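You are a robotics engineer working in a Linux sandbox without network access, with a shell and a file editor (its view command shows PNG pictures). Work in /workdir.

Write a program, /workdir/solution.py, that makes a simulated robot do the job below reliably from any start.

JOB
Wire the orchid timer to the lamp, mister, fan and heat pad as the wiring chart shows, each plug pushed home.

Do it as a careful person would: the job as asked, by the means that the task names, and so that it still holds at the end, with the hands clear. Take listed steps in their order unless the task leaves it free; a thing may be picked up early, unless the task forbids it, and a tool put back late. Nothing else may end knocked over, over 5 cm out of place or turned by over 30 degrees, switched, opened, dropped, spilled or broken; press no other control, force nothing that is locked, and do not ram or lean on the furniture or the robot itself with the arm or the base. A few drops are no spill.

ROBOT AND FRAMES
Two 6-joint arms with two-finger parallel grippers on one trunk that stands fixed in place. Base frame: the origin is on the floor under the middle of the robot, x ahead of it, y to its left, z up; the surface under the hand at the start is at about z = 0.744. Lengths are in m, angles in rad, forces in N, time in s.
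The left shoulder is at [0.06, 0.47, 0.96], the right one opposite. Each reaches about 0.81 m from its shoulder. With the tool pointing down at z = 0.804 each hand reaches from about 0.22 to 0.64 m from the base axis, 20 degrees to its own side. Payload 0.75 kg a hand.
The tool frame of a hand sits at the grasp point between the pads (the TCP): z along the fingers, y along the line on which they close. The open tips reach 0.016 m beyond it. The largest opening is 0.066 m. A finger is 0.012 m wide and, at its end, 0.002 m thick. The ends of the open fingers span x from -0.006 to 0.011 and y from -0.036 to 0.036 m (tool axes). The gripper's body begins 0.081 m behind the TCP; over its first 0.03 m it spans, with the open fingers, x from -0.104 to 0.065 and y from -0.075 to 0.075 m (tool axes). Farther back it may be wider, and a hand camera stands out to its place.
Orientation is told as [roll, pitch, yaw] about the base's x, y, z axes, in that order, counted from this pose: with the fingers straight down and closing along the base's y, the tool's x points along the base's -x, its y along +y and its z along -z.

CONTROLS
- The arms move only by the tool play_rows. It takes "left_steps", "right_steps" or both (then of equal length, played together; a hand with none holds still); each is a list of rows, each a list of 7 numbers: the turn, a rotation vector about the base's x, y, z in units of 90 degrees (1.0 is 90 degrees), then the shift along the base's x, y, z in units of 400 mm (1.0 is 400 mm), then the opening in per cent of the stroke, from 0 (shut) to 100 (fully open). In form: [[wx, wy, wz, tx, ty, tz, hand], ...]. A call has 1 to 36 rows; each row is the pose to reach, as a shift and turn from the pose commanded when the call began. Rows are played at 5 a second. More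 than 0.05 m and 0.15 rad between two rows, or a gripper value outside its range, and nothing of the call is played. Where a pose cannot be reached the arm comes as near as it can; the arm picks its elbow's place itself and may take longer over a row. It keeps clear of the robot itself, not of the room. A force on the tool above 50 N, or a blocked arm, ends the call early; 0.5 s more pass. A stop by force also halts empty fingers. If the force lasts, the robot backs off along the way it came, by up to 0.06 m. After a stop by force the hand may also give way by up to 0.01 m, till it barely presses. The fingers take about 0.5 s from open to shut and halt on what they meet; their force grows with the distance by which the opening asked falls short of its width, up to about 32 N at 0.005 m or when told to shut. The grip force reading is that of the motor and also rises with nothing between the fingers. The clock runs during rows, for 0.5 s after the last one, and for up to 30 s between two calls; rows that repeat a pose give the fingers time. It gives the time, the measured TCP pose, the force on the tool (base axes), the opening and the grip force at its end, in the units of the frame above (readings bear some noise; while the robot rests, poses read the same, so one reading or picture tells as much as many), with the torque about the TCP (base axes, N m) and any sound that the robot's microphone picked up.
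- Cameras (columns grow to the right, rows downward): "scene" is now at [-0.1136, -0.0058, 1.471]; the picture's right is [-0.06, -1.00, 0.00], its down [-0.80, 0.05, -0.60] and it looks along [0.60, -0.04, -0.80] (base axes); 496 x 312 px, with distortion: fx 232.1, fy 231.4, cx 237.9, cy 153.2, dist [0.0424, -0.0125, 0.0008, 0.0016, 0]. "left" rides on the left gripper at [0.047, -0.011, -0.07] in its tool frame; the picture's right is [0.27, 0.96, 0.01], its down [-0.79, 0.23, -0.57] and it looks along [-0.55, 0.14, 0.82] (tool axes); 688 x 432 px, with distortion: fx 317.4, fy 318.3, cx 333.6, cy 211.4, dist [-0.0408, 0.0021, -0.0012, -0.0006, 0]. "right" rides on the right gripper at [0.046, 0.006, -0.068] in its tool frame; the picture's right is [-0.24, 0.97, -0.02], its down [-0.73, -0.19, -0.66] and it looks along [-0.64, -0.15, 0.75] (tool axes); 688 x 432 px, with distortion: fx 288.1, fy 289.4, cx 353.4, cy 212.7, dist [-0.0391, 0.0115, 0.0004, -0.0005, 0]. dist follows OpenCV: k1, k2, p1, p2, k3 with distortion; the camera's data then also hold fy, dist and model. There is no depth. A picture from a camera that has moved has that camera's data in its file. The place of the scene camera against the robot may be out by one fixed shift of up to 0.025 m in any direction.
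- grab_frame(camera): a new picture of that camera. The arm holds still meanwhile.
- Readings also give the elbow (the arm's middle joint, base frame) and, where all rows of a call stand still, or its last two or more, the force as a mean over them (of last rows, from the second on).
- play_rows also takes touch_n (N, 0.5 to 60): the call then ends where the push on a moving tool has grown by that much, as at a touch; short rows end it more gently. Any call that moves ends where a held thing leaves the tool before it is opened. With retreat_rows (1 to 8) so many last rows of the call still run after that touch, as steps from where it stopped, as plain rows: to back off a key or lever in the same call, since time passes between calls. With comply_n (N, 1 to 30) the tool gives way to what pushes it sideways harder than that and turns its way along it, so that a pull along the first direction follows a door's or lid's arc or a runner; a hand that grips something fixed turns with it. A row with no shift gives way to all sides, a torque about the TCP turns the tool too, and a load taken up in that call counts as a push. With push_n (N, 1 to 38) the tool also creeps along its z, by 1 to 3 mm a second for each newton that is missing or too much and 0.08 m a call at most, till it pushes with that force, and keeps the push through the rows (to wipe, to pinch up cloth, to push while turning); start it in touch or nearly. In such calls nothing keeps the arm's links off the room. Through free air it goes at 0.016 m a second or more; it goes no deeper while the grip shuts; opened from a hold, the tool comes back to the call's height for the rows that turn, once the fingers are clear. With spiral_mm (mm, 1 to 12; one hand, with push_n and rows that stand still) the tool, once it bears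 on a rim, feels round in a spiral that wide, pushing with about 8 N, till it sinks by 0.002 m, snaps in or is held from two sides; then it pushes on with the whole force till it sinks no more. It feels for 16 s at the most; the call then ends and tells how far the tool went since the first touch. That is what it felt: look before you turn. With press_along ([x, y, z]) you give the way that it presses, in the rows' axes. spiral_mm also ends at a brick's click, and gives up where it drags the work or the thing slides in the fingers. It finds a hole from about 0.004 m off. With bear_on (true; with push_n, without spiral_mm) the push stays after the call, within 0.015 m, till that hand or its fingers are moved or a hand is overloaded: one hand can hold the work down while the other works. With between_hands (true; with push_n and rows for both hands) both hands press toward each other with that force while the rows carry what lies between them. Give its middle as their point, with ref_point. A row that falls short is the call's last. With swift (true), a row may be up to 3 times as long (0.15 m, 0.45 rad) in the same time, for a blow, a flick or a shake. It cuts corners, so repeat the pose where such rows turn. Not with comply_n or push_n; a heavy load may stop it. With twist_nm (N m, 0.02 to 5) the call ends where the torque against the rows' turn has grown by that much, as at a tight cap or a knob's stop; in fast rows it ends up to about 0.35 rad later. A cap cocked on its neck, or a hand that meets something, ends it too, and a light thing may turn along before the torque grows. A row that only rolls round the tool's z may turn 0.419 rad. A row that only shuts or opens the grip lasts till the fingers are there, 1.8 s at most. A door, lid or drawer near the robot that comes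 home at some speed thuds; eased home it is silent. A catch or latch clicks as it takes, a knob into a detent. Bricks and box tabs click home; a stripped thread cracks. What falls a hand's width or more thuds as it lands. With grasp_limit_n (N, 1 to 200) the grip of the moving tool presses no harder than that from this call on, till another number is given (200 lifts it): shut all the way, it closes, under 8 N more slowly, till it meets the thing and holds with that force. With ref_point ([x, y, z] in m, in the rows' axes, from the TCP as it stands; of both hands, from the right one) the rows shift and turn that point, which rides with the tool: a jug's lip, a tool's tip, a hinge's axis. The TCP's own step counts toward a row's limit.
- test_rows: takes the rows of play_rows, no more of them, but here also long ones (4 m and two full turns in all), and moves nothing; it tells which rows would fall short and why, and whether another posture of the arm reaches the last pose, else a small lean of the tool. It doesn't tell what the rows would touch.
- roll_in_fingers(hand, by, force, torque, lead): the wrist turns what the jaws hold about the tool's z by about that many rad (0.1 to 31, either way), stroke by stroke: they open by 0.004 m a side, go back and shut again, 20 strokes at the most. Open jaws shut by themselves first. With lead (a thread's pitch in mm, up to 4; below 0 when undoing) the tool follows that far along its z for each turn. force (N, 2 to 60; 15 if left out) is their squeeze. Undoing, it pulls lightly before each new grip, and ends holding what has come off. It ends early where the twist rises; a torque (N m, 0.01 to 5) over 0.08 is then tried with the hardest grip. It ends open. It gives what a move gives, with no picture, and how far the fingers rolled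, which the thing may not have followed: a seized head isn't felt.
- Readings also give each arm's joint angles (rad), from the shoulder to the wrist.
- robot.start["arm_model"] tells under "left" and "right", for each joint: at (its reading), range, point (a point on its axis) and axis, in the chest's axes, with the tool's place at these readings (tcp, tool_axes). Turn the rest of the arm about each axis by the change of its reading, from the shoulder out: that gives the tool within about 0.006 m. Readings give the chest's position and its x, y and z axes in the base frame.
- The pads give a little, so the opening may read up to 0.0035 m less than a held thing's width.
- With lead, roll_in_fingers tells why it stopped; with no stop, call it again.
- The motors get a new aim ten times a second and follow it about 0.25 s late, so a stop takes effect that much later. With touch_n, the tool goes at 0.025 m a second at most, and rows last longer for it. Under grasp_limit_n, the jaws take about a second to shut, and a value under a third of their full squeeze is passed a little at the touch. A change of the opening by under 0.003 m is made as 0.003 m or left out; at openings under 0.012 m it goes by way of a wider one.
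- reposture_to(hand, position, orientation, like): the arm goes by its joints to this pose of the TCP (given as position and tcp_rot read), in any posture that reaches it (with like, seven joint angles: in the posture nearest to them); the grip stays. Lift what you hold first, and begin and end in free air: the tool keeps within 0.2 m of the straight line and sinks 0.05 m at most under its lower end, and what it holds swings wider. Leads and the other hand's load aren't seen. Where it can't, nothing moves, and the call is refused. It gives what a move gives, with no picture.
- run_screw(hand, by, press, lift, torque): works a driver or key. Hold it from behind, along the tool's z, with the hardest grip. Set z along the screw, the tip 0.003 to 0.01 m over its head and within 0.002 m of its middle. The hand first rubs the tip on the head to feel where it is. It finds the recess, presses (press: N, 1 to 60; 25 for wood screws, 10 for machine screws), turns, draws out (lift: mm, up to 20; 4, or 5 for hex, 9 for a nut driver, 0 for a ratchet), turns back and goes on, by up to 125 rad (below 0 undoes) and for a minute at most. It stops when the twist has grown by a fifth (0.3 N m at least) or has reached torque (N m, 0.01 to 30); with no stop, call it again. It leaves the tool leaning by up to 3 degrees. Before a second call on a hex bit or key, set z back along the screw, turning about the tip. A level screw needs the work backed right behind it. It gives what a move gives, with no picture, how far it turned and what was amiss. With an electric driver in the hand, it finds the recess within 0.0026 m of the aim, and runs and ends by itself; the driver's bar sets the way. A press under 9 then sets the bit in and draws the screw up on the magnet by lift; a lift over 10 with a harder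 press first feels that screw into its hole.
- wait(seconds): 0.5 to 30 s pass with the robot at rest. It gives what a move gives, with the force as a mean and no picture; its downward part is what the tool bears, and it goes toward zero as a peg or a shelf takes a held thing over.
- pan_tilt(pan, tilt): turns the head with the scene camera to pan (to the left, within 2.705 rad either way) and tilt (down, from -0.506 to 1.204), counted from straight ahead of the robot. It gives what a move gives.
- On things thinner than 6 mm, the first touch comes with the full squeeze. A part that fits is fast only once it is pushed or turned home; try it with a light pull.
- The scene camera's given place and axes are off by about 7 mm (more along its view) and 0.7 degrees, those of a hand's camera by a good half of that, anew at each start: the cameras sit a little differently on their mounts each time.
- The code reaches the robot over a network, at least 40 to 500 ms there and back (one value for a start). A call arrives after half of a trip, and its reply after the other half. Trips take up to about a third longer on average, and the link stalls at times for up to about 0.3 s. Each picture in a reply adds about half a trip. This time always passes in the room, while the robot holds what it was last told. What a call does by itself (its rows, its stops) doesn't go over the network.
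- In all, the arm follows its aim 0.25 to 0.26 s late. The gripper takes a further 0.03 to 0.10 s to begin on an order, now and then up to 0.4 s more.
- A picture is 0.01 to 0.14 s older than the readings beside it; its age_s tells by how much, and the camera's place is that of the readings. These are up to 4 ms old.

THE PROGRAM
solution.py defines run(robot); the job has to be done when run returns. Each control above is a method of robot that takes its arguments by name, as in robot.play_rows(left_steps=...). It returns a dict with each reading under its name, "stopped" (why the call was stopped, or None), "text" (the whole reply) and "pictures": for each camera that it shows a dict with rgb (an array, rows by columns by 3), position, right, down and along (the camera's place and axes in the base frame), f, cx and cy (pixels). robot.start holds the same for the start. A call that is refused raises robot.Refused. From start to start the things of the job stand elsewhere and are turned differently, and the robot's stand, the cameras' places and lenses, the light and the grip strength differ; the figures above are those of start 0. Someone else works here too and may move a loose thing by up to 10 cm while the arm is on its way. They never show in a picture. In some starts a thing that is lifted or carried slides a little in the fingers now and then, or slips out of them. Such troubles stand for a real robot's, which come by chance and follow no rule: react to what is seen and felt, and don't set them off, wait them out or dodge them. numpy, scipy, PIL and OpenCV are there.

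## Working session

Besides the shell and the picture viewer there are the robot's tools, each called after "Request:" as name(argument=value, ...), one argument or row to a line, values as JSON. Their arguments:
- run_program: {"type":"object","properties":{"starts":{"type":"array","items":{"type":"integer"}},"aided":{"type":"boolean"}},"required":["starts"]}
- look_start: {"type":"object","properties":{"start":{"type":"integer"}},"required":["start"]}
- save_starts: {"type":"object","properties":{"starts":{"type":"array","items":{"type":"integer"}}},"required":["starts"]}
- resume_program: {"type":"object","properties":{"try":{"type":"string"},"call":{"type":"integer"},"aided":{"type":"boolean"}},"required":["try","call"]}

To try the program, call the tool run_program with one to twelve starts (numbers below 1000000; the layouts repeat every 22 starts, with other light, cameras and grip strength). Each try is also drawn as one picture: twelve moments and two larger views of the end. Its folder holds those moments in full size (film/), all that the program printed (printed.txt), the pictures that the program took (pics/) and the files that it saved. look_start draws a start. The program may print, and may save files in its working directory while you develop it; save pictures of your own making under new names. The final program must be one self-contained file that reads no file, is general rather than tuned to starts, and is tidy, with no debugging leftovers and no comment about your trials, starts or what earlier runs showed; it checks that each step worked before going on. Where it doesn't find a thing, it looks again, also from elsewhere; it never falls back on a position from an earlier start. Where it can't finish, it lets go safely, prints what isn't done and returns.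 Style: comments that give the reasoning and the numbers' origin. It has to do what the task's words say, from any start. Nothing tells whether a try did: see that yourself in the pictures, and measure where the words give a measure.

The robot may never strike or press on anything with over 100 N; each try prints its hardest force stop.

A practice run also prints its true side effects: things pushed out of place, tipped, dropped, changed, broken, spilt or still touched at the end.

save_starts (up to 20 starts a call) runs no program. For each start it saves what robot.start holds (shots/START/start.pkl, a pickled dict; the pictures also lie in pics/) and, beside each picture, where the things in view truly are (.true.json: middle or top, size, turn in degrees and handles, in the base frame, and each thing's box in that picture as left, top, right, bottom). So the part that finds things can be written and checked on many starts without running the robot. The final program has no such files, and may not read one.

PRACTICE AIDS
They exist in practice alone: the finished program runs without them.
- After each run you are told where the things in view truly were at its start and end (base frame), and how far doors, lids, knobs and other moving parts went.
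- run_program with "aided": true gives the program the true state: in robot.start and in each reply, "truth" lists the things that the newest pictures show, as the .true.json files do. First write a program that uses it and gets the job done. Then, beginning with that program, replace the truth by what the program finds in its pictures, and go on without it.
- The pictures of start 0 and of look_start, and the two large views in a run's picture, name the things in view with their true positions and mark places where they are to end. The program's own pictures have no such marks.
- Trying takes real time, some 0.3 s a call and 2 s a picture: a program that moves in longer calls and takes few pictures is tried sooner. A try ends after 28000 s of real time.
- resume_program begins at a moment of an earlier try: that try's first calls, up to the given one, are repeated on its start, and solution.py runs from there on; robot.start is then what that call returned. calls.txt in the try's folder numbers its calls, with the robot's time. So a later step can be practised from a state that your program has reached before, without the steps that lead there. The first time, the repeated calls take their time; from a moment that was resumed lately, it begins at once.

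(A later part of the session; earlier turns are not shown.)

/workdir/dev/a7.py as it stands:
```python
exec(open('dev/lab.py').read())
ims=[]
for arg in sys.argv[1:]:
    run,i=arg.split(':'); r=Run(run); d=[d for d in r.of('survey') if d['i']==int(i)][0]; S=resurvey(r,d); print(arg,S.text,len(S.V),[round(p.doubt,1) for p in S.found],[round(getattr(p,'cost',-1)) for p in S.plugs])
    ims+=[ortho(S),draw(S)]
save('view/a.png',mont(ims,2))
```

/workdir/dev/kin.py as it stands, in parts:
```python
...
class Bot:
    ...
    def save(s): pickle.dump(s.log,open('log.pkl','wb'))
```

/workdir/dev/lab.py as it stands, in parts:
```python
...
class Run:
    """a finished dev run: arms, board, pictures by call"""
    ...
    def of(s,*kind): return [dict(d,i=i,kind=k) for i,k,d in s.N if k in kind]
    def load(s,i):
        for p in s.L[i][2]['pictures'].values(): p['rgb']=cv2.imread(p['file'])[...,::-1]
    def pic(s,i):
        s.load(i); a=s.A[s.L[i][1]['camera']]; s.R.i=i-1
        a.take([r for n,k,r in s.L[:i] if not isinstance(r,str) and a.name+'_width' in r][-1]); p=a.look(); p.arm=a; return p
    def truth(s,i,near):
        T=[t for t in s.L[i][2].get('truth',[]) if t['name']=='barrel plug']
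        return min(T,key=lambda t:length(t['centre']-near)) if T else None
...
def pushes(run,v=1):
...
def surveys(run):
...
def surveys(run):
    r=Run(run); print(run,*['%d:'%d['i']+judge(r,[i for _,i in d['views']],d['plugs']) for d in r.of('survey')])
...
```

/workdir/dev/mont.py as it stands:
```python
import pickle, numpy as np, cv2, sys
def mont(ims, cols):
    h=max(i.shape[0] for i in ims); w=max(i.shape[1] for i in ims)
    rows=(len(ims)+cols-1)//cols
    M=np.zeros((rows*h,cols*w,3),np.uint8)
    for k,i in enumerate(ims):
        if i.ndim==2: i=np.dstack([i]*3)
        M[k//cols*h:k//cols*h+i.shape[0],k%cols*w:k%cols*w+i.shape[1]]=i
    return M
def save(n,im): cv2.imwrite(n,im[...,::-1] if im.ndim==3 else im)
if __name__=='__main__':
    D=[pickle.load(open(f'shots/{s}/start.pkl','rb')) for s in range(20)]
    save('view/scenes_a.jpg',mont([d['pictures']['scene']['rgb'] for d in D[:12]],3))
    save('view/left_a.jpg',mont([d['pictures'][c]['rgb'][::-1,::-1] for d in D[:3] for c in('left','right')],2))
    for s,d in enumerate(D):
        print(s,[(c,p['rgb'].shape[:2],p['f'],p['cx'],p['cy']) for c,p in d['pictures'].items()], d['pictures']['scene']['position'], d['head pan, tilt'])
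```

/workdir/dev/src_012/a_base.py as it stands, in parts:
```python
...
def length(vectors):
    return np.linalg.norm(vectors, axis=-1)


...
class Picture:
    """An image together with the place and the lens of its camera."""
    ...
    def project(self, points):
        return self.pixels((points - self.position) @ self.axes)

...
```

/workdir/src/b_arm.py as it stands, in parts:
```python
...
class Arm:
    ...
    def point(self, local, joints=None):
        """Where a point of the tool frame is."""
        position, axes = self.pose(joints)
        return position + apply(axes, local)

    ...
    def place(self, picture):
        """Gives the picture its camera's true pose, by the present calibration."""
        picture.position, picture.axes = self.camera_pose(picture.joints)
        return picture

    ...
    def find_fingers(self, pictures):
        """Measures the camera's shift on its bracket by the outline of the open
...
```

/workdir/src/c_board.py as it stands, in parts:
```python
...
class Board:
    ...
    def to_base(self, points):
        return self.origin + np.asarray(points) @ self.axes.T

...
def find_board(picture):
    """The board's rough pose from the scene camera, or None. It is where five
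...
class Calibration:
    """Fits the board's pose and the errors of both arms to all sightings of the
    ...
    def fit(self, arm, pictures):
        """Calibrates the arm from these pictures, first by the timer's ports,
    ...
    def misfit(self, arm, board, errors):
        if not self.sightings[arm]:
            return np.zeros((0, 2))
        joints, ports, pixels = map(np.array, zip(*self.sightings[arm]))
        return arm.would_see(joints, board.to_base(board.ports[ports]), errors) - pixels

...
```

```bash
cd /workdir && python3 dev/a7.py 012s0:369 && cat src/c_board.py src/c_chart.py
```

```text
012s0:369 32,32,53,1OFF8,0WRONGOFF57 6 [0.0, 0.0, 0.0, 0.0, 0.0, 0.0, 0.0, 0, np.float64(6.3), np.float64(6.7), np.float64(7.0), np.float64(7.5), np.float64(7.9), np.float64(8.6)] [10, 10, 8, 8, 9, 9, 47, 47, -1, -1]

# ---------------------------------------------------------------- the board

# The board's frame: the origin lies amid the timer's four ports, x runs into
# the ports, y to the left along their row, and z up.
PORTS = grid([0], [0.32, 0.185, 0.057, 0.019, -0.019, -0.057, -0.185, -0.32], [0])
TIMER_PORTS = (2, 3, 4, 5)
UNIT_PORTS = (0, 1, 6, 7)
PORT_HEIGHT = 0.0355  # over the table
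TABLE_GUESS = 0.74  # the task's figure, good to about a centimetre


class Board:
    """The board that carries the timer and the units: its pose, the timer's size
    against the nominal one, and how far the outer units' faces are set back."""

    def __init__(self, x, y, z, heading, scale=1.0, setback=0.002):
        self.values = np.array([x, y, z, heading, scale, setback])
        self.origin, self.heading, self.axes = self.values[:3], heading, turn(Z, heading)
        self.scale, self.ports = scale, PORTS.copy()
        self.ports[TIMER_PORTS, Y] *= scale
        self.ports[(0, -1), X] = setback

    def to_base(self, points):
        return self.origin + np.asarray(points) @ self.axes.T

    def to_board(self, points):
        return (points - self.origin) @ self.axes

    def well_clear(self, position, axes):
        """Whether the whole hand is well above the leads, and either short of the
        units or higher than the lamp, the tallest of them (0.225 over the ports)."""
        corners = self.to_board(position[..., None, :] + apply(axes[..., None, :, :], HAND_CORNERS))
        lowest = corners[..., Z].min(-1)
        return (lowest > 0.05) & ((corners[..., X].max(-1) < -0.02) | (lowest > 0.255))


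def find_board(picture):
    """The board's rough pose from the scene camera, or None. It is where five
    white housings stand on a coloured base with the green panel in the middle:
    white is richer in blue than any wood, and only the panel is more green than red."""
    sides = np.r_[grid(PORTS[UNIT_PORTS, 1], [-0.025, -0.012, 0.012, 0.025]).sum(1), -0.07, -0.038, 0, 0.038, 0.07]
    white = grid([0], sides, [-0.010, 0.006])
    gaps = np.outer([-1, 1], [0.100, 0.115, 0.130, 0.240, 0.252, 0.265]).ravel()
    base = np.vstack([grid([-0.012], sides, [-0.022]), grid([0, 0.015], gaps, [-0.018])])
    panel = grid([0.02, 0.042, 0.064], np.linspace(-0.066, 0.066, 7), [0.031])
    red, green, blue = np.log(blur(picture.rgb, 0.8) + 10).transpose(2, 0, 1)

    def cues(shifts, heading):
        def mean(image, points):
            return sample(image, picture.project(shifts[:, None] + points @ turn(Z, heading).T)).mean(1)
        return np.array([mean(blue, white) - mean(blue, base), mean(green - red, panel) - mean(green - red, white)])

    def best(shifts, headings):
        found = np.array([cues(shifts, heading) for heading in headings])
        score = np.prod(np.maximum(found, 0), 1)
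        i, j = np.unravel_index(score.argmax(), score.shape)
        return shifts[j], headings[i], found[i, :, j]

    everywhere = grid(np.arange(0.38, 0.75, 0.012), np.arange(-0.3, 0.3, 0.012), [TABLE_GUESS + PORT_HEIGHT])
    origin, heading, _ = best(everywhere, np.arange(-30, 31, 2.5) * DEG)
    near = np.arange(-0.012, 0.0121, 0.002)
    origin, heading, found = best(origin + grid(near, near, [0]), heading + np.arange(-2.5, 2.6, 0.5) * DEG)
    return Board(*origin, heading) if found.min() > 0.07 else None


def hole_candidates(picture, board):
    """Dark spots of a port's size (6.5 mm) on a plain, bright ground, as points
    of the plane of the housings' faces, in the board's frame."""
    ups, sides = np.arange(-0.12, 0.12, 0.001), np.arange(-0.42, 0.42, 0.001)
    plane = grid([0], sides, ups).reshape(len(sides), len(ups), 3)
    pixels = picture.project(board.to_base(plane))
    face = blur(sample(picture.value, pixels), 1.0)
    level = np.log(face + 5)
    around = np.arange(0, 360, 20) * DEG
    ring = np.array([np.roll(level, (round(7.5 * np.cos(a)), round(7.5 * np.sin(a))), (0, 1)) for a in around])
    score = ring.min(0) - level - np.ptp(ring, axis=0)
    peaks = (score > 0.1) & (score == ndimage.maximum_filter(score, 9)) & picture.inside(pixels, 8)
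    window = grid(range(-6, 7), range(-6, 7))
    window = window[length(window) < 6.2]
    spots = []
    for peak in np.argwhere(peaks[9:-9, 9:-9]) + 9:
        cells = tuple((peak + window).T)
        weight = np.maximum(0.7 * face[cells].max() + 0.3 * face[cells].min() - face[cells], 0)
        spots.append(weight @ plane[cells] / weight.sum())
    return np.reshape(spots, (-1, 3))


def match_timer(spots):
    """The timer's ports among the spots, known by being four in an even row of
    about the right pitch and direction. Returns {port: spot}."""
    best_miss, best = 0.003, {}
    for first, last in itertools.permutations(spots, 2):
        if length(first - last - (PORTS[TIMER_PORTS[0]] - PORTS[TIMER_PORTS[-1]])) < 0.035:
            miss = length(np.linspace(first, last, 4)[:, None] - spots)
            if miss.min(1).max() < best_miss and abs(first + last)[Y] < 0.2:
                best_miss, best = miss.min(1).max(), dict(zip(TIMER_PORTS, spots[miss.argmin(1)]))
    return best


def match_nearest(spots, ports, slack):
    """For each port, the nearest spot within slack of where it should be."""
    return {port: min(spots, key=lambda spot: length(spot - place)) for port, place in enumerate(ports)
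            if np.any(length(spots - place) < slack)}


class Calibration:
    """Fits the board's pose and the errors of both arms to all sightings of the
    ports. An arm's true pose is that of its read joints plus fixed offsets, and
    its camera sits a little off the place that is given for it."""

    # Spreads before any sighting, after the task's account of the errors: the
    # wrist joints are the ones that are degrees off. The camera's shift is
    # already known from where the fingers show in its pictures.
    BOARD_SPREAD = np.array([0.03, 0.03, 0.01, 0.05, 0.04, 0.002])
    ARM_SPREAD = np.repeat([0.015, 0.06, 0.0005, 0.005], 3)
    PIXEL_SPREAD = 0.3

    def __init__(self, board, arms):
        self.board, self.arms = board, arms
        self.rough = board.values
        self.sightings = {arm: [] for arm in arms}

    def fit(self, arm, pictures):
        """Calibrates the arm from these pictures, first by the timer's ports,
        then by all. Returns in how many of the pictures ports were found."""
        for slack in (None, 0.015, 0.004):
            self.sightings[arm], used = [], 0
            for picture in pictures:
                spots = hole_candidates(arm.place(picture), self.board)
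                found = match_nearest(spots, self.board.ports, slack) if slack else match_timer(spots)
                self.sightings[arm] += [(picture.joints, port, picture.project(self.board.to_base(spot)))
                                        for port, spot in found.items()]
                used += len(found) >= 2
            if not used:
                break
            self.solve()
        return used

    def misfit(self, arm, board, errors):
        if not self.sightings[arm]:
            return np.zeros((0, 2))
        joints, ports, pixels = map(np.array, zip(*self.sightings[arm]))
        return arm.would_see(joints, board.to_base(board.ports[ports]), errors) - pixels

    def solve(self):
        spread = np.r_[self.BOARD_SPREAD, self.ARM_SPREAD, self.ARM_SPREAD]
        prior = np.concatenate([self.rough] + [np.r_[np.zeros(6), arm.camera_shift, np.zeros(3)] for arm in self.arms])

        def unpack(scaled):
            values = prior + spread * scaled
            return Board(*values[:6]), values[6:].reshape(2, -1)

        def residuals(scaled):
            board, errors = unpack(scaled)
            miss = np.vstack([self.misfit(arm, board, e) for arm, e in zip(self.arms, errors)]) / self.PIXEL_SPREAD
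            # Large misses count by their root, so that a stray spot does little harm.
            return np.r_[scaled, (miss / (1 + (miss / 2) ** 2) ** 0.25).ravel()]

        now = np.concatenate([self.board.values] + [arm.errors for arm in self.arms])
        self.board, errors = unpack(optimize.least_squares(residuals, (now - prior) / spread, method="lm").x)
        for arm, e in zip(self.arms, errors):
            arm.errors = e

    def telling_views(self, arm, taken, count):
        """Postures, as read, whose views of the ports would add most to the
        postures taken so far (they raise the determinant of the fit's information most)."""
        board = self.board
        options = grid(np.array([-40, -15, 15, 40]) * DEG + board.heading, np.array([-5, 12, 30]) * DEG,
                       np.array([-10, 12, 32]) * DEG * arm.side, [0.2, 0.27, 0.34],
                       np.array([0, 0.07, 0.14, 0.21]) * arm.side, [-0.45, -0.15])
        axes = hand_axes(*options[:, :3].T)
        camera_axes = axes @ arm.mount_axes
        ray = camera_axes[..., 2] + options[:, 5:] * camera_axes[..., 1]
        target = board.origin + options[:, 4:5] * board.axes[:, 1]
        position = target - options[:, 3:4] * ray / length(ray)[:, None] - axes @ arm.mount_position
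        joints = arm.joints_for(position, axes)
        joints = np.vstack([joints[board.well_clear(position, axes) & comfortable(joints)]] + taken)

        def pixels(change):
            moved = Board(*(board.values + change[:6]))
            return arm.would_see(joints[:, None], moved.to_base(moved.ports), arm.errors + change[6:])

        spread = np.r_[self.BOARD_SPREAD, self.ARM_SPREAD]
        plain = pixels(0 * spread)
        sight = PORTS - board.to_board(arm.camera_pose(joints)[0])[:, None]
        # A port is usable if it is clear of the fingers and at least 3 pixels across its narrow way.
        narrow = 0.0065 * arm.lens.focal[0] * sight[..., X] / length(sight) ** 2
        usable = arm.unmasked(plain, 15 if self.sightings[arm] else 30) & (narrow > 3)
        slopes = np.stack([(pixels(0.01 * change) - plain) / 0.01 for change in np.diag(spread)], -1)
        gains = np.einsum("np,npki,npkj->nij", usable / self.PIXEL_SPREAD ** 2, slopes, slopes)
        open_options = np.flatnonzero(usable[:len(joints) - len(taken), TIMER_PORTS].all(1) if not self.sightings[arm]
                                      else usable[:len(joints) - len(taken)].sum(1) >= 2)
        known = np.eye(len(spread)) + gains[len(joints) - len(taken):].sum(0)
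        chosen = []
        while len(chosen) < count and len(open_options):
            best = open_options[np.linalg.slogdet(known + gains[open_options])[1].argmax()]
            open_options = open_options[open_options != best]
            known += gains[best]
            chosen.append(joints[best])
        return chosen


def board_solids(board):
    """Points, 8 mm apart, on those sides of the board and its units that a hand may meet."""
    def span(low, high):
        return np.linspace(low, high, int((high - low) / 0.008) + 2)

    def ring(radius):
        return radius * turn(Z, span(0, 2 * np.pi * radius) / radius)[..., X]

    parts = [grid([-0.006], span(-0.37, 0.37), [-0.033, -0.021])]
    for middle, half in [(0, 0.083)] + [(side, 0.036) for side in PORTS[UNIT_PORTS, Y]]:
        parts.append(grid([0], span(middle - half, middle + half), [-0.005, 0.012, 0.032]))
    parts += [ring(0.042) + centre for centre in grid([0.05], [0.25, 0.29], [0.16, 0.19, 0.22])]  # the lamp's head, however bent
    parts += [grid([0.05], [0.32], span(0.03, 0.22)),  # its stem
              ring(0.03) + [0.04, 0.185, 0.07], ring(0.03) + [0.04, 0.185, 0.105], ring(0.008) + [0.04, 0.185, 0.125],  # the mister
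              ring(0.045)[:, ::-1] + [0.04, -0.185, 0.075]]  # the fan
    return board.to_base(np.vstack(parts))

# ---------------------------------------------------------------- the chart

def chart_view(arm, board):
    """The posture that has the place behind the timer, where the chart stands, farthest from the fingers."""
    options = grid(np.arange(-45, 46, 7.5) * DEG + board.heading, np.arange(20, 61, 5) * DEG, np.arange(-30, 31, 15) * DEG,
                   [-0.2, -0.12], np.array([0, 0.08, 0.16]) * arm.side, [0.26, 0.32])
    axes, position = hand_axes(*options[:, :3].T), board.to_base(options[:, 3:])
    joints = arm.joints_for(position, axes)
    joints = joints[comfortable(joints) & board.well_clear(position, axes)]
    diagram = board.to_base(grid([0.23], np.linspace(-0.22, 0.22, 9), [-0.03, 0.11]))
    return joints[sample(arm.free_view, arm.would_see(joints[:, None], diagram)).min(1).argmax()]


def read_chart(picture, board):
    """The pairs of ports, as (timer's, unit's), that the chart joins, or None if
    it is not legible. The chart has a dot for each port, in the ports' own order;
    a line runs down from one dot, across, and up to the other."""
    # Straighten the card, which leans back by 20 degrees, at 2 mm a pixel.
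    ups, sides = np.meshgrid(np.arange(0.28, -0.04, -0.002), np.arange(0.36, -0.36, -0.002), indexing="ij")
    card = board.to_base(np.dstack([0.2 + 0.35 * ups, sides, 0.94 * ups - PORT_HEIGHT]))
    red = blur(sample(picture.rgb[..., 0].astype(np.float32), picture.project(card)), 0.6)
    ink = 1 - (red + 5) / (np.minimum(cv2.morphologyEx(red, cv2.MORPH_CLOSE, np.ones((11, 11), np.uint8)),
                                      cv2.medianBlur(red.astype(np.uint8), 19)) + 5)
    blots, lines = blur(ndimage.minimum_filter(ink, 3), 1), ndimage.maximum_filter(ink, 3)

    # The dots: eight blots in a row, each with a line below it and blank paper between the lines.
    spacing = np.array([-1, -0.70, -0.365, -0.12, 0.12, 0.365, 0.70, 1])
    peaks = np.argwhere((blots == ndimage.maximum_filter(blots, 7)) & (blots > 0.1))[:, ::-1]
    first, last = peaks[grid(range(len(peaks)), range(len(peaks))).T.astype(int)]
    likely = np.all(abs(last - first - [185, 0]) < [60, 25], 1)
    if not likely.any():
        return None
    shares = (spacing + np.outer(np.linspace(-0.06, 0.06, 9), 1 - spacing ** 2) + 1) / 2
    rows = (first[likely, None, None] + shares[..., None] * (last - first)[likely, None, None]).reshape(-1, 8, 2)
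    fit = 2 * sample(blots, rows).mean(1)
    between = np.hstack([rows[:, :-1] + share * np.diff(rows, axis=1) for share in (0.3, 0.7)])
    fit += np.mean([np.minimum(sample(lines, rows + [0, below]), 0.3) for below in (12, 18)], (0, 2))
    fit -= np.max([sample(lines, between + [0, below]) for below in (13, 16, 19)], 0).mean(1)
    dots = rows[fit.argmax()]

    def joined(a, b):
        """The ink on the faintest stretch of the best such line between two dots."""
        depth, slant_a, slant_b, sag = grid(range(17, 75), *[np.linspace(-0.12, 0.12, 5)] * 2, [-2, 0, 2]).T
        corners = np.broadcast_arrays(a, a + np.c_[slant_a * depth, depth], b + np.c_[slant_b * depth, depth + sag], b)
        return np.min([np.percentile(sample(lines, np.linspace(start, end, 24)), 10, axis=0)
                       for start, end in zip(corners, corners[1:])], 0).max()

    table = np.array([[joined(dots[timer], dots[unit]) for unit in UNIT_PORTS] for timer in TIMER_PORTS])
    timers, units = optimize.linear_sum_assignment(-table)
    faintest = table[timers, units].min()
    table[timers, units] = 0
    if faintest < max(0.08, 1.7 * table.max()):
        return None
    return [(TIMER_PORTS[timer], UNIT_PORTS[unit]) for timer, unit in zip(timers, units)]
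```

View /workdir/view/a.png

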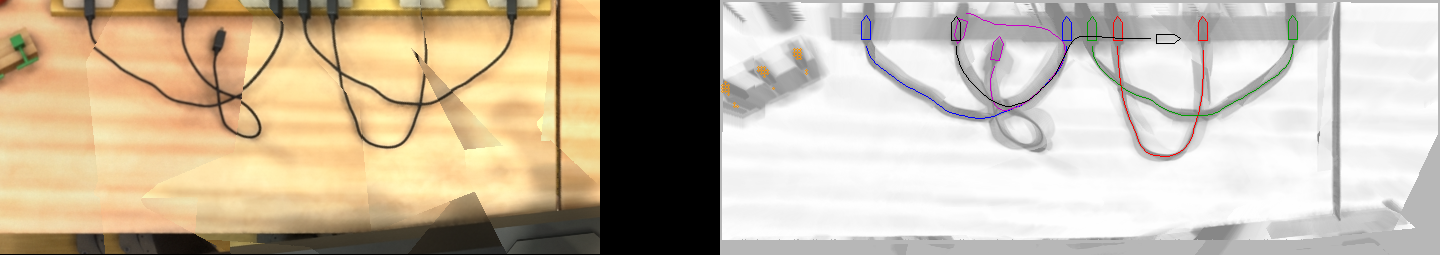

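Request:
run_program(
  starts=[21,3,14,9],
  aided=true,
)

```text
start 21: the program ran to its end; ended at 1116 s after 544 calls; force stops 0; side effects: none; picture: runs/016_start21/film.png
truly, at the start (base frame, m): black lead middle [0.262, 0.227, 0.738]; barrel plug middle [0.386, 0.187, 0.743], turned 67.0 degrees; barrel plug middle [0.288, 0.1, 0.743], turned 11.0 degrees; black lead middle [0.311, 0.075, 0.74]; barrel plug middle [0.419, 0.159, 0.743], turned 101.0 degrees; barrel plug middle [0.424, -0.028, 0.743], turned 70.0 degrees; black lead middle [0.417, -0.01, 0.738]; barrel plug middle [0.512, 0.034, 0.743], turned 44.0 degrees; barrel plug middle [0.528, -0.096, 0.743], turned 43.0 degrees; black lead middle [0.419, -0.379, 0.738]; barrel plug middle [0.411, -0.238, 0.743], turned 163.0 degrees; barrel plug middle [0.522, -0.315, 0.743], turned 159.0 degrees; perch middle [0.34, 0.496, 0.754], turned -71.0 degrees; perch middle [0.323, 0.545, 0.754], turned -71.0 degrees; ant moat middle [0.433, 0.543, 0.744], turned 107.0 degrees; perch block middle [0.327, 0.574, 0.745], turned -71.0 degrees
truly, at the end (base frame, m): black lead middle [0.409, 0.199, 0.758]; barrel plug middle [0.476, 0.36, 0.771], turned 98.0 degrees; barrel plug middle [0.511, 0.062, 0.771], turned 96.0 degrees; black lead middle [0.393, 0.195, 0.753]; barrel plug middle [0.491, 0.227, 0.771], turned 95.0 degrees; barrel plug middle [0.505, 0.102, 0.771], turned 94.0 degrees; black lead middle [0.387, -0.105, 0.744]; barrel plug middle [0.443, -0.007, 0.751], turned 72.0 degrees; barrel plug middle [0.535, -0.141, 0.771], turned 96.0 degrees; black lead middle [0.449, -0.136, 0.753]; barrel plug middle [0.515, 0.022, 0.771], turned 99.0 degrees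; barrel plug middle [0.55, -0.275, 0.771], turned 95.0 degrees; perch middle [0.34, 0.496, 0.754], turned -71.0 degrees; perch middle [0.323, 0.545, 0.754], turned -71.0 degrees; perch middle [0.305, 0.594, 0.754], turned -71.0 degrees; perch block middle [0.327, 0.574, 0.745], turned -71.0 degrees
41 r 7; 76 r 4; 112 l 1; 147 l 2; 187 l 0; 225 l 3; 265 l drag; 287 r 6; Looking again: a plug could not be made out between the fingers.
301 r 6; 339 l drag; 360 l 5; Looking again: a plug could not be made out between the fingers.
375 l 5; Looking again: a plug could not be made out between the fingers.
390 l shift; Looking again: a plug could not be made out between the fingers.
405 r 5; Looking again: a plug could not be made out between the fingers.
419 l 5; Looking again: a plug could not be made out between the fingers.
433 l 5; Looking again: a plug could not be made out between the fingers.
448 l shift; Looking again: a plug could not be made out between the fingers.
463 l 5; Looking again: a plug could not be made out between the fingers.
478 l 5; Looking again: a plug could not be made out between the fingers.
493 l 5; Looking again: a plug did not snap home.
Not finished: ten steps in a row got no further.

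start 3: the program ran to its end; ended at 993 s after 519 calls; force stops 0; side effects: none; picture: runs/016_start3/film.png
truly, at the start (base frame, m): black lead middle [0.35, 0.408, 0.74]; barrel plug middle [0.37, 0.556, 0.745], turned 162.0 degrees; barrel plug middle [0.447, 0.453, 0.745], turned 162.0 degrees; black lead middle [0.312, 0.197, 0.74]; barrel plug middle [0.399, 0.279, 0.745], turned 107.0 degrees; barrel plug middle [0.436, 0.203, 0.745], turned 135.0 degrees; black lead middle [0.304, 0.051, 0.74]; barrel plug middle [0.425, 0.076, 0.745], turned 93.0 degrees; barrel plug middle [0.415, 0.043, 0.745], turned 96.0 degrees; black lead middle [0.421, -0.155, 0.74]; barrel plug middle [0.54, -0.115, 0.745], turned 92.0 degrees; barrel plug middle [0.534, -0.218, 0.745], turned 71.0 degrees; perch middle [0.221, 0.531, 0.757], turned -102.0 degrees; ant moat middle [0.405, 0.572, 0.747], turned 111.0 degrees; perch middle [0.233, 0.584, 0.757], turned -102.0 degrees; perch block middle [0.252, 0.608, 0.748], turned -102.0 degrees
truly, at the end (base frame, m): black lead middle [0.398, 0.312, 0.761]; barrel plug middle [0.448, 0.476, 0.773], turned 105.0 degrees; barrel plug middle [0.515, 0.184, 0.774], turned 103.0 degrees; black lead middle [0.38, 0.268, 0.753]; barrel plug middle [0.478, 0.345, 0.773], turned 103.0 degrees; barrel plug middle [0.506, 0.223, 0.773], turned 103.0 degrees; black lead middle [0.435, 0.024, 0.754]; barrel plug middle [0.533, 0.107, 0.773], turned 103.0 degrees; barrel plug middle [0.561, -0.015, 0.773], turned 102.0 degrees; black lead middle [0.475, -0.021, 0.755]; barrel plug middle [0.524, 0.146, 0.774], turned 104.0 degrees; barrel plug middle [0.592, -0.146, 0.773], turned 102.0 degrees; perch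 middle [0.221, 0.531, 0.757], turned -102.0 degrees; perch middle [0.233, 0.584, 0.757], turned -102.0 degrees; perch block middle [0.252, 0.608, 0.748], turned -102.0 degrees; perch middle [0.245, 0.637, 0.757], turned -102.0 degrees
39 r 7; 76 r shift; 99 l shift; 125 l 4; 161 l 2; 197 l 1; 235 l 0; 271 l drag; 291 l 3; Looking again: a plug did not snap home.
345 l 3; Looking again: a plug slid in the fingers.
371 l shift; 396 l 3; 432 l 5; 467 r 6; All eight plugs are home, as the chart shows.

start 14: the program ran to its end; ended at 611 s after 332 calls; force stops 0; side effects: none; picture: runs/016_start14/film.png
truly, at the start (base frame, m): black lead middle [0.28, 0.232, 0.733]; barrel plug middle [0.41, 0.246, 0.737], turned 74.0 degrees; barrel plug middle [0.363, 0.135, 0.737], turned 54.0 degrees; black lead middle [0.318, -0.018, 0.736]; barrel plug middle [0.411, 0.014, 0.737], turned 92.0 degrees; barrel plug middle [0.418, 0.045, 0.738], turned 133.0 degrees; black lead middle [0.384, -0.189, 0.733]; barrel plug middle [0.477, -0.127, 0.737], turned 107.0 degrees; barrel plug middle [0.509, -0.182, 0.737], turned 117.0 degrees; black lead middle [0.379, -0.327, 0.733]; barrel plug middle [0.478, -0.255, 0.737], turned 116.0 degrees; barrel plug middle [0.474, -0.278, 0.737], turned 133.0 degrees
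truly, at the end (base frame, m): black lead middle [0.41, 0.124, 0.754]; barrel plug middle [0.484, 0.282, 0.765], turned 97.0 degrees; barrel plug middle [0.508, -0.017, 0.765], turned 93.0 degrees; black lead middle [0.389, 0.065, 0.746]; barrel plug middle [0.493, 0.147, 0.765], turned 96.0 degrees; barrel plug middle [0.506, 0.019, 0.765], turned 95.0 degrees; black lead middle [0.411, -0.168, 0.745]; barrel plug middle [0.515, -0.093, 0.765], turned 96.0 degrees; barrel plug middle [0.528, -0.221, 0.765], turned 95.0 degrees; black lead middle [0.443, -0.213, 0.753]; barrel plug middle [0.513, -0.056, 0.765], turned 96.0 degrees; barrel plug middle [0.543, -0.355, 0.765], turned 95.0 degrees; perch middle [0.364, 0.468, 0.749], turned -81.0 degrees; perch middle [0.372, 0.415, 0.749], turned -81.0 degrees; perch middle [0.356, 0.52, 0.749], turned -81.0 degrees; perch block middle [0.374, 0.496, 0.741], turned -81.0 degrees
41 r 7; 79 r 4; 111 r 6; 144 r 5; 176 l 0; 211 l 3; 245 r 2; 279 l 1; All eight plugs are home, as the chart shows.

start 9: the program ran to its end; ended at 1542 s after 885 calls; force stops 2, the hardest at 50 N; side effects: none; picture: runs/016_start9/film.png
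truly, at the start (base frame, m): black lead middle [0.257, 0.296, 0.741]; barrel plug middle [0.336, 0.311, 0.741], turned 77.0 degrees; barrel plug middle [0.383, 0.342, 0.743], turned 101.0 degrees; black lead middle [0.254, 0.087, 0.737]; barrel plug middle [0.358, 0.081, 0.741], turned 44.0 degrees; barrel plug middle [0.35, -0.014, 0.741], turned 59.0 degrees; black lead middle [0.304, -0.102, 0.737]; barrel plug middle [0.404, -0.03, 0.741], turned 107.0 degrees; barrel plug middle [0.427, -0.106, 0.741], turned 107.0 degrees; black lead middle [0.41, -0.357, 0.737]; barrel plug middle [0.38, -0.249, 0.741], turned -169.0 degrees; barrel plug middle [0.429, -0.236, 0.741], turned -158.0 degrees; perch middle [0.3, 0.477, 0.753], turned -82.0 degrees; wiring chart middle [0.722, 0.071, 0.861], turned -82.0 degrees; ant moat middle [0.45, 0.5, 0.743], turned 91.0 degrees; perch middle [0.292, 0.53, 0.753], turned -82.0 degrees
truly, at the end (base frame, m): black lead middle [0.341, 0.186, 0.756]; barrel plug middle [0.403, 0.347, 0.77], turned 99.0 degrees; barrel plug middle [0.447, 0.05, 0.77], turned 97.0 degrees; black lead middle [0.321, 0.125, 0.751]; barrel plug middle [0.422, 0.212, 0.769], turned 103.0 degrees; barrel plug middle [0.442, 0.088, 0.77], turned 99.0 degrees; black lead middle [0.296, -0.082, 0.737]; barrel plug middle [0.398, -0.027, 0.741], turned 90.0 degrees; barrel plug middle [0.423, -0.106, 0.741], turned 101.0 degrees; black lead middle [0.312, -0.079, 0.744]; barrel plug middle [0.453, 0.011, 0.769], turned 100.0 degrees; barrel plug middle [0.375, -0.194, 0.741], turned 86.0 degrees; perch middle [0.3, 0.477, 0.753], turned -82.0 degrees; perch middle [0.292, 0.53, 0.753], turned -82.0 degrees; perch middle [0.285, 0.583, 0.753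], turned -82.0 degrees; perch block middle [0.302, 0.559, 0.744], turned -82.0 degrees
39 l 3; Looking again: a plug slid in the fingers.
64 l 3; 102 l 0; 138 l 2; 174 l drag; 194 l 1; 239 r 6; Looking again: a plug did not snap home.
287 r 6; Looking again: a plug did not snap home.
337 r 4; 373 r 7; Looking again: a plug did not snap home.
422 r 7; Looking again: a plug did not snap home.
479 r 7; Looking again: a plug did not snap home.
533 r shift; 560 r 7; Looking again: a plug did not snap home.
611 r 7; Looking again: a plug did not snap home.
657 r 7; Looking again: a plug did not snap home.
707 r shift; 734 r 7; Looking again: a plug did not snap home.
787 r 7; Looking again: a plug did not snap home.
839 r 7; Looking again: a plug did not snap home.
Not finished: ten steps in a row got no further.
```

```bash
cd /workdir && cat > dev/q1.py <<'E'
exec(open('dev/lab.py').read())
for run in sys.argv[1:]:
    surveys(run); pushes(run)
E
python3 dev/q1.py 016s9 016s3 | cut -c1-260
```

```text
016s9 39:38,35,37,17 64:24,48,61,46 102:20,22,48,46 138:20,45,48,49 174:20,31,46,48 194:20,36,46,48 239:26,30,46,48 287:32,30,46,47 337:30,30,45,47 373:30,30,55,30 422:30,30,46,46 479:30,30,39,39 533:30,30,30,30 560:30,30,31,48 611:30,30,48,48 657:30,30,63,49 
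016s9 76 l 3 31/0 chk [-0.1  0.2  0.9] 0.71 hunt 5 1.1 1.2 1.3 2.6 2.6 4.1 5.1 6.7 9.1 F 19 [-24.  19.   2.] [0.4 0.7] lag1 -104 ease 8.4
016s9 114 l 0 35/-30 chk [0.3 0.1 0.3] 0.76 hunt 5 1.5 1.6 1.6 2.8 3.1 4.3 6.9 F 13 [-14.   2.   2.] [0.1 0.8] lag1 -30 ease 6.7
016s9 152 l 2 22/0 chk [-0.2  0.3  0.8] 0.94 hunt 4 2.0 3.5 4.6 5.7 6.5 10.2 F 16 [-21.  12.   2.] [0.6 0.3] lag1 -93 ease 9.7
016s9 210 l 1 33/0 chk [-0.7  0.4  0.3] 0.61 hunt 5 1.7 1.8 1.8 2.1 3.5 4.5 5.8 8.2 F 16 [-21.   5.   1.] [0.9 0.9] lag1 -83 ease 8.3
016s9 251 r 6 26/0 chk [ 1.2  1.3 -1. ] 0.72 hunt 8 6.6 6.7 6.8 7.0 9.7 12.7 13.0 13.7 13.6 13.0 2.5 -12.7 F -12 [ 8.  6. -5.] [-0.7 -9.9] lag1 3 ease 13.7
016s9 301 r 6 23/15 chk [ 2.   1.4 -0.6] 0.88 hunt 8 6.2 6.2 6.3 10.2 11.2 12.5 12.9 13.1 13.0 12.8 3.7 -13.3 F -12 [10.  7. -5.] [ 1.4 -9.1] lag1 1 ease 13.4
016s9 351 r 4 22/-5 chk [ 1.7  1.3 -0.9] 0.80 hunt 2 -0.1 3.0 3.5 3.9 6.4 9.4 11.5 14.4 F 22 [-30. -15.  -3.] [1.4 0.1] lag1 -85 ease 14.0
016s9 386 r 7 20/5 chk [ 1.5  1.3 -0.9] 0.86 hunt 8 7.3 7.5 7.3 11.2 14.0 13.7 13.4 13.4 13.3 13.2 13.3 0.1 F -15 [-0.  0.  3.] [-41.4 -10.6] lag1 -6 ease 13.5 stopped in row 2 (right hand): the force on the tool passed its limit at 50 N (the readings are from
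016s9 443 r 7 20/5 chk [ 2.1  1.3 -0.7] 0.75 hunt 8 6.9 7.0 7.3 12.5 15.2 14.8 14.6 14.6 14.0 3.9 -5.5 F -15 [ 9.  2. -6.] [-20.4  -5.8] lag1 -1 ease 15.0
016s9 499 r 7 23/5 chk [ 1.8  1.4 -0.9] 0.84 hunt 7 6.7 7.1 7.1 7.3 13.7 15.7 15.2 15.1 15.0 14.4 0.2 F -12 [ 5.  2. -3.] [-6.4 -6.6] lag1 2 ease 15.5
016s9 576 r 7 28/10 chk [ 1.8  1.3 -0.7] 0.76 hunt 8 6.5 7.3 7.7 7.9 8.1 8.2 15.5 15.7 15.5 6.5 -1.2 F -9 [ 8.  3. -6.] [-5.7 -2.3] lag1 -3 ease 15.8
016s9 623 r 7 18/0 chk [ 1.5  1.4 -1.1] 0.93 hunt 5 5.8 6.0 6.0 6.1 6.2 6.3 6.3 9.2 11.7 12.7 4.9 -3.1 F -6 [10.  1. -5.] [ 3.2 -1.7] lag1 -0 ease 14.9
016s9 671 r 7 11/0 chk [ 1.6  1.5 -1. ] 0.91 hunt 7 5.7 5.8 6.6 6.8 7.1 12.8 12.8 12.6 12.4 12.3 12.2 -1.7 F -12 [ 6.  2. -2.] [-2.7 -4.8] lag1 -5 ease 12.8 stopped in row 2 (right hand): the force on the tool passed its limit at 50 N (the readings are from af
016s9 752 r 7 19/0 chk [ 1.5  1.3 -1.1] 0.83 hunt 7 6.6 6.7 6.8 8.1 12.3 14.9 14.6 14.5 14.1 14.0 -1.3 F -12 [1. 0. 3.] [-41.3 -16.6] lag1 1 ease 14.5
016s9 804 r 7 28/10 chk [ 1.5  1.3 -0.8] 0.72 hunt 7 6.5 6.9 7.0 7.0 7.0 7.2 10.7 18.7 17.0 9.9 2.3 -6.2 F -9 [ 7.  3. -6.] [-2.7 -2.1] lag1 2 ease 21.1
016s9 857 r 7 31/15 chk [ 1.8  1.2 -0.9] 0.70 hunt 9 9.2 10.1 10.7 12.4 13.5 13.9 13.2 12.8 10.9 2.0 -8.3 F -12 [ 8.  5. -6.] [ 5.5 -3.8] lag1 1 ease 13.5
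016s3 39:63,61,57,63 76:45,48,43,48 99:63,43,47,48 125:53,48,47,43 161:46,48,48,43 197:48,60,48,43 235:48,44,48,43 271:47,43,43,43 291:41,19,19,36 345:46,19,19,43 371:47,19,19,43 396:47,47,51,44 432:48,42,46,43 467:28,17,30,28 501:28,48,45,28
016s3 51 r 7 23/0 chk [ 0.2 -0.6  0.3] 0.92 hunt 5 0.3 0.4 0.4 2.4 3.1 4.0 6.5 8.7 F 16 [-31.  -7.   1.] [0.  1.3] lag1 -42 ease 8.6
016s3 139 l 4 22/0 chk [ 1.5 -0.6 -0.7] 0.89 hunt 3 2.0 3.9 5.8 7.1 8.8 9.5 12.0 F 19 [-23.   9.  -1.] [ 0.5 -1.3] lag1 -102 ease 12.1
016s3 174 l 2 23/0 chk [ 0.6 -0.9  0. ] 0.98 hunt 3 1.2 3.4 4.0 5.6 6.2 7.2 9.7 11.5 F 22 [-27.   8.  -2.] [ 0.2 -1.4] lag1 -104 ease 11.1
016s3 211 l 1 31/-10 chk [ 0.4 -0.8 -0.2] 0.82 hunt 3 0.9 3.3 3.7 4.3 5.9 6.9 7.5 9.3 11.3 F 25 [-22.   3.  -6.] [ 0.5 -0.4] lag1 -73 ease 11.1
016s3 247 l 0 36/-30 chk [ 0.3 -0.9 -0.3] 0.72 hunt 3 0.7 2.7 3.2 3.4 3.9 6.2 7.1 9.3 11.6 F 25 [-30.   3.  -1.] [ 0.  -0.8] lag1 -32 ease 11.4
016s3 306 l 3 22/0 chk [ 0.3 -0.5 -0.2] 0.56 hunt 13 8.4 8.4 8.3 8.2 7.9 7.7 7.4 7.3 7.0 -30.4 F -27 [-0. -2.  1.] [  7.5 -26.5] lag1 4 ease 8.6
016s3 409 l 3 17/0 chk [ 0.6 -0.7 -0.4] 0.95 hunt 3 1.8 3.1 4.3 5.5 6.5 7.0 9.9 11.6 F 22 [-28.  10.  -5.] [ 0.9 -1.4] lag1 -102 ease 11.1
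016s3 446 l 5 24/0 chk [-0.  -0.8 -0.1] 0.98 hunt 2 -1.4 2.3 3.6 5.9 6.9 8.2 10.9 F 19 [-20.  11.  -6.] [ 0.3 -0.6] lag1 -86 ease 11.2
016s3 478 r 6 32/-15 chk [ 0.1 -0.5  0.1] 0.70 hunt 5 1.0 2.9 4.3 5.6 6.5 8.1 F 16 [-31.  -8.   0.] [1.  0.1] lag1 -85 ease 8.2
```

View /workdir/runs/016_start9/film.png

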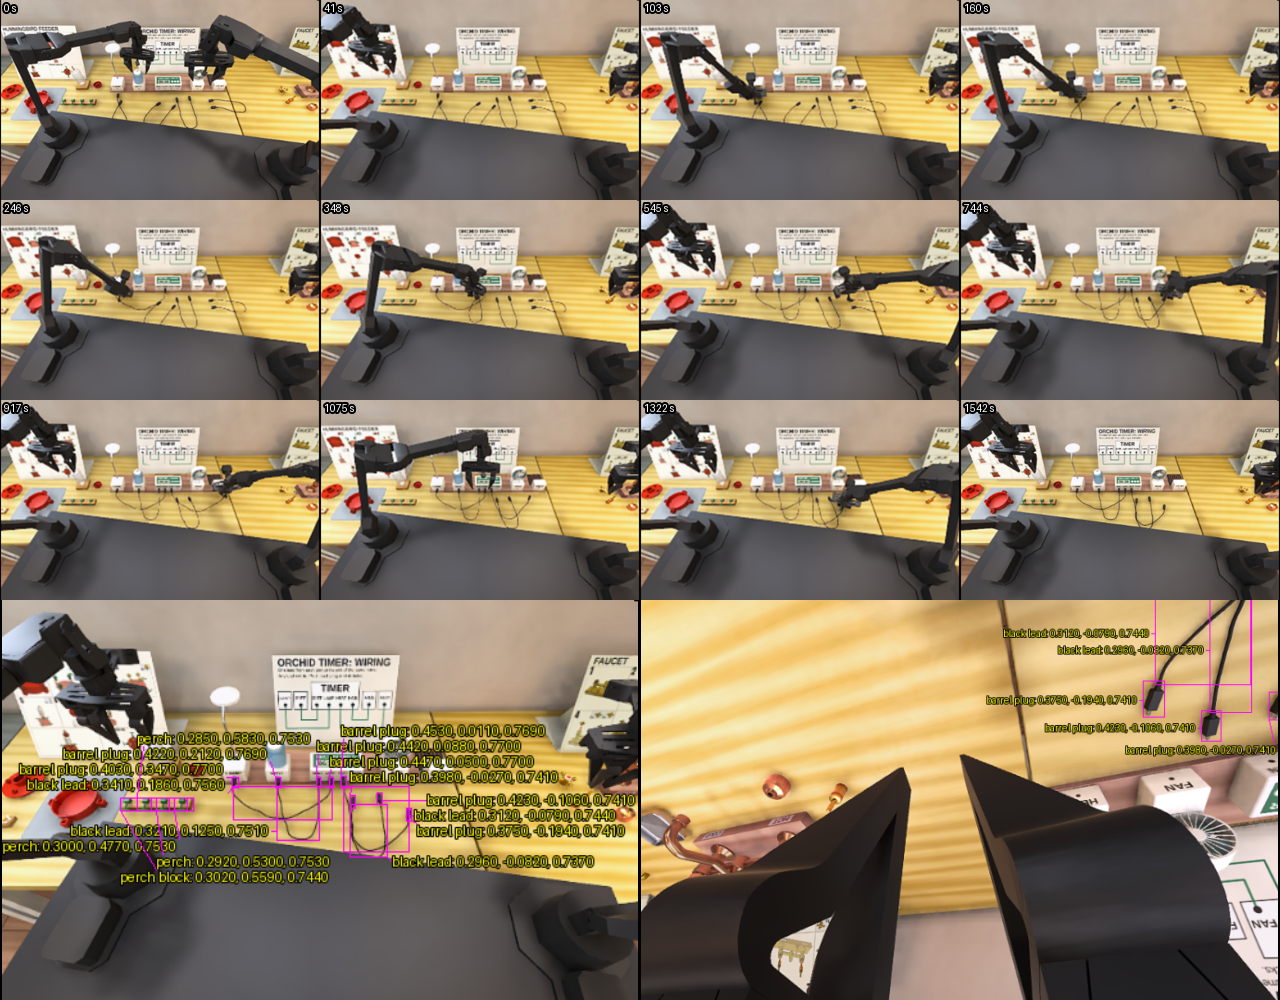

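```bash
cd /workdir && cat > dev/q2.py <<'E'
exec(open('dev/lab.py').read())
for run in sys.argv[1:]:
    r=Run(run); print(run,r.b.values)
    for a in r.arms: print(' ',a.name,(a.errors*1e3).round(1),(a.camera_shift*1e3).round(1),'glare %.2f'%a.glare)
    out={'left':[],'right':[]}
    for d in r.of('check'):
        p=r.pic(d['call']); a=p.arm; c=a.point(d['centre'],p.joints); t=r.truth(d['call'],c)
        if t and d['share']>.5: out[a.name].append((c-t['centre'])@r.b.axes*1e3)
    for n,v in out.items():
        if v: print('  held-truth',n,np.median(v,0).round(1),np.std(v,0).round(1),len(v))
    out={'left':[],'right':[]}
    for d in r.of('fit'):
        t=r.truth(d['calls'][-1],d['centre'])
        if t and len(d['calls'])==3: out[d['arm']].append((d['centre']-t['centre'])@r.b.axes*1e3)
    for n,v in out.items():
        if v: print('  table-truth',n,np.median(v,0).round(1),np.std(v,0).round(1),len(v))
    s=r.of('survey')[-1]; v=[]
    for p in s['plugs']:
        if p[2] is not None:
            T=[r.truth(i,p[0]) for _,i in s['views']]; t=min(filter(None,T),key=lambda t:length(t['centre']-p[0])); v.append((p[0]-t['centre'])@r.b.axes*1e3)
    print('  seated-truth',np.median(v,0).round(1),np.std(v,0).round(1))
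E
python3 dev/q2.py 016s9 016s3 016s14 016s21
```

```text
016s9 [0.4611 0.0351 0.7692 0.153  1.0268 0.0014]
  left [ -4.6  -1.2   1.6   0.4  25.2 -23.9   5.1  -0.6  -3.7   0.5  -0.9  -0.1] [ 6.1 -1.2 -5.5] glare 0.74
  right [  50.1    8.2    2.7 -114.   -33.4  -10.6    3.2    1.6   -1.7   12.6    1.    -1.1] [ 3.9 -0.8 -2. ] glare 0.09
  held-truth left [-3.3  3.5 -0.6] [0.9 0.4 0.5] 4
  held-truth right [ 4.9  3.2 -4.8] [1.7 0.4 1. ] 12
  table-truth left [-3.8  2.9 -0.9] [1.6 0.5 0.7] 5
  table-truth right [ 2.3  3.1 -3. ] [1.3 0.6 0.6] 14
  seated-truth [-1.7  3.1 -0.8] [0.3 0.5 0.5]
016s3 [0.5312 0.1735 0.7739 0.2382 1.0379 0.0002]
  left [  7.8   1.7   2.2 -52.4  21.1 -14.4   0.8   3.7  -2.3  -1.2   3.7   0.5] [ 1.6  4.6 -2.7] glare 0.09
  right [-18.1  -5.9  -3.2  75.4  -1.8  30.8   0.4   5.5   0.5  -4.8  -3.2   0.5] [ 1.   6.3 -0.9] glare 0.15
  held-truth left [ 0.4  5.  -0.7] [1.7 0.4 0.5] 7
  held-truth right [1.3 5.1 1.5] [1.  0.  0.8] 2
  table-truth left [-0.7  4.7 -0.5] [1.3 0.5 0.5] 10
  table-truth right [1.7 4.  1.1] [0.5 0.5 0.9] 3
  seated-truth [-0.1  5.5  0.9] [2.  0.5 0.4]
016s14 [ 0.5261 -0.0412  0.764   0.0852  0.9819  0.0023]
  left [ -9.5   1.7   2.   56.8 -44.5  -2.2  -3.5   2.7   2.7   1.2  -0.8  -0.1] [-3.7  2.3  2.4] glare 0.07
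  right [-11.5  -1.4   4.3  -5.3  11.  -30.2   1.7   4.    1.8  -6.6  -8.4  -0.3] [2.2 3.8 0.4] glare 0.06
  held-truth left [ 3.3 -6.3 -0.7] [1.5 0.2 0.1] 3
  held-truth right [ 1.2 -5.7 -2. ] [1.6 0.3 0.4] 5
  table-truth left [ 3.  -4.5 -0.5] [0.8 0.5 0.5] 3
  table-truth right [ 0.8 -5.3 -1.6] [0.9 0.9 0.3] 5
  seated-truth [ 2.4 -5.7 -1. ] [1.5 0.6 0. ]
016s21 [0.5236 0.0419 0.7714 0.1118 1.0405 0.0004]
  left [  7.5   1.    1.2  -7.8   1.3 -11.   -0.6   2.6  -0.7  -1.1  -0.7   0. ] [ 0.3  2.5 -1.1] glare 0.35
  right [-8.1 -4.4  4.8 13.1 26.7 -3.9  4.3  2.3 -3.8 -3.2  3.8  0.1] [ 5.1  2.5 -4.9] glare 0.14
  held-truth left [-2.3 -1.6 -0.1] [1.4 0.5 1.4] 5
  held-truth right [-3.4 -1.6  0.4] [1.  0.3 0.6] 3
  table-truth left [-3.4 -1.8 -0.3] [1.1 0.3 1.8] 5
  table-truth right [-4.6 -0.5 -0.2] [0.5 1.  0.1] 3
  seated-truth [-2.7 -2.   0.4] [1.1 0.5 0. ]
```

```bash
cd /workdir && cat >> dev/lab.py <<'E'
def recal(r):
    """calibration again from the pictures of a run"""
    end=r.of('cal')[0]['i']; calls=[i for i,(n,k,x) in enumerate(r.L[:end+1]) if n=='grab_frame']
    sc=[i for i in calls if r.L[i][1]['camera']=='scene'][0]; r.load(sc); cal=Calibration(find_board(Picture(r.L[sc][2]['pictures']['scene'])),r.arms); cal.P={}
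    for a in r.arms: a.errors=np.zeros(12)
    for a in r.arms:
        P=cal.P[a]=[r.pic(i) for i in calls if r.L[i][1]['camera']==a.name]
        for n in range(3,len(P)+1,3): a.find_fingers(P[:n]); cal.fit(a,P[:n])
    return cal
E
cat > dev/q3.py <<'E'
exec(open('dev/lab.py').read())
r=Run(sys.argv[1]); cal=recal(r); a=r.A[sys.argv[2]]; ims=[]
print(cal.rough,cal.board.values,a.errors)
m=cal.misfit(a,cal.board,a.errors)
for p in cal.P[a]:
    S=[(s,mm) for s,mm in zip(cal.sightings[a],m) if s[0] is p.joints]
    print(p.call,p.joints.round(2),[(s[1],tuple(map(float,mm.round(1)))) for s,mm in S])
    im=p.rgb.copy(); a.place(p)
    for u in p.project(cal.board.to_base(cal.board.ports)): cv2.circle(im,tuple(map(int,u.round())),7,(0,0,255))
    ims.append(cv2.resize(im[::-1,::-1],None,fx=.7,fy=.7,interpolation=cv2.INTER_AREA))
save('view/a.png',mont(ims,3))
E
python3 dev/q3.py 016s9 right
```

```text
[0.486  0.038  0.7755 0.1396 1.     0.002 ] [0.4611 0.0351 0.7692 0.153  1.0268 0.0014] [ 0.0501  0.0082  0.0027 -0.114  -0.0334 -0.0106  0.0032  0.0016 -0.0017  0.0126  0.001  -0.0011]
20 [ 1.    0.25  1.77 -0.57  0.83  0.88] [(1, (-0.2, -0.4)), (2, (0.3, -0.2)), (3, (0.3, -0.2)), (4, (0.3, -0.2)), (5, (0.2, -0.3)), (6, (0.1, -0.2))]
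22 [ 0.82  0.1   2.05  0.41  0.51 -0.28] [(1, (-0.5, 0.2)), (2, (-0.0, 0.4)), (3, (0.1, 0.3)), (4, (0.2, 0.4)), (5, (0.3, 0.4)), (6, (1.2, 0.7))]
24 [ 1.18  0.62  1.17 -0.53  1.11  0.9 ] [(0, (-2.6, -1.0)), (1, (-1.4, -0.7)), (2, (-0.3, -0.3)), (3, (-0.1, -0.2)), (4, (0.0, -0.2)), (5, (0.3, -0.1))]
26 [ 0.89  0.19  1.98 -0.27  0.46  1.87] [(4, (0.4, -0.4)), (5, (0.2, -0.4)), (6, (-0.1, -0.2)), (7, (-0.2, 0.1))]
28 [ 1.18  0.35  1.67 -0.46  1.24  1.54] [(2, (-0.1, 0.2)), (3, (-0.0, 0.1)), (4, (-0.2, 0.1)), (5, (-0.2, 0.0)), (6, (-0.1, 0.0)), (7, (0.0, 0.1))]
30 [ 1.12  0.84  0.81 -0.38  1.74  1.66] [(3, (0.3, 0.4)), (4, (0.1, 0.4)), (5, (-0.1, 0.3)), (6, (-0.3, 0.3)), (7, (-0.1, 0.5))]
```

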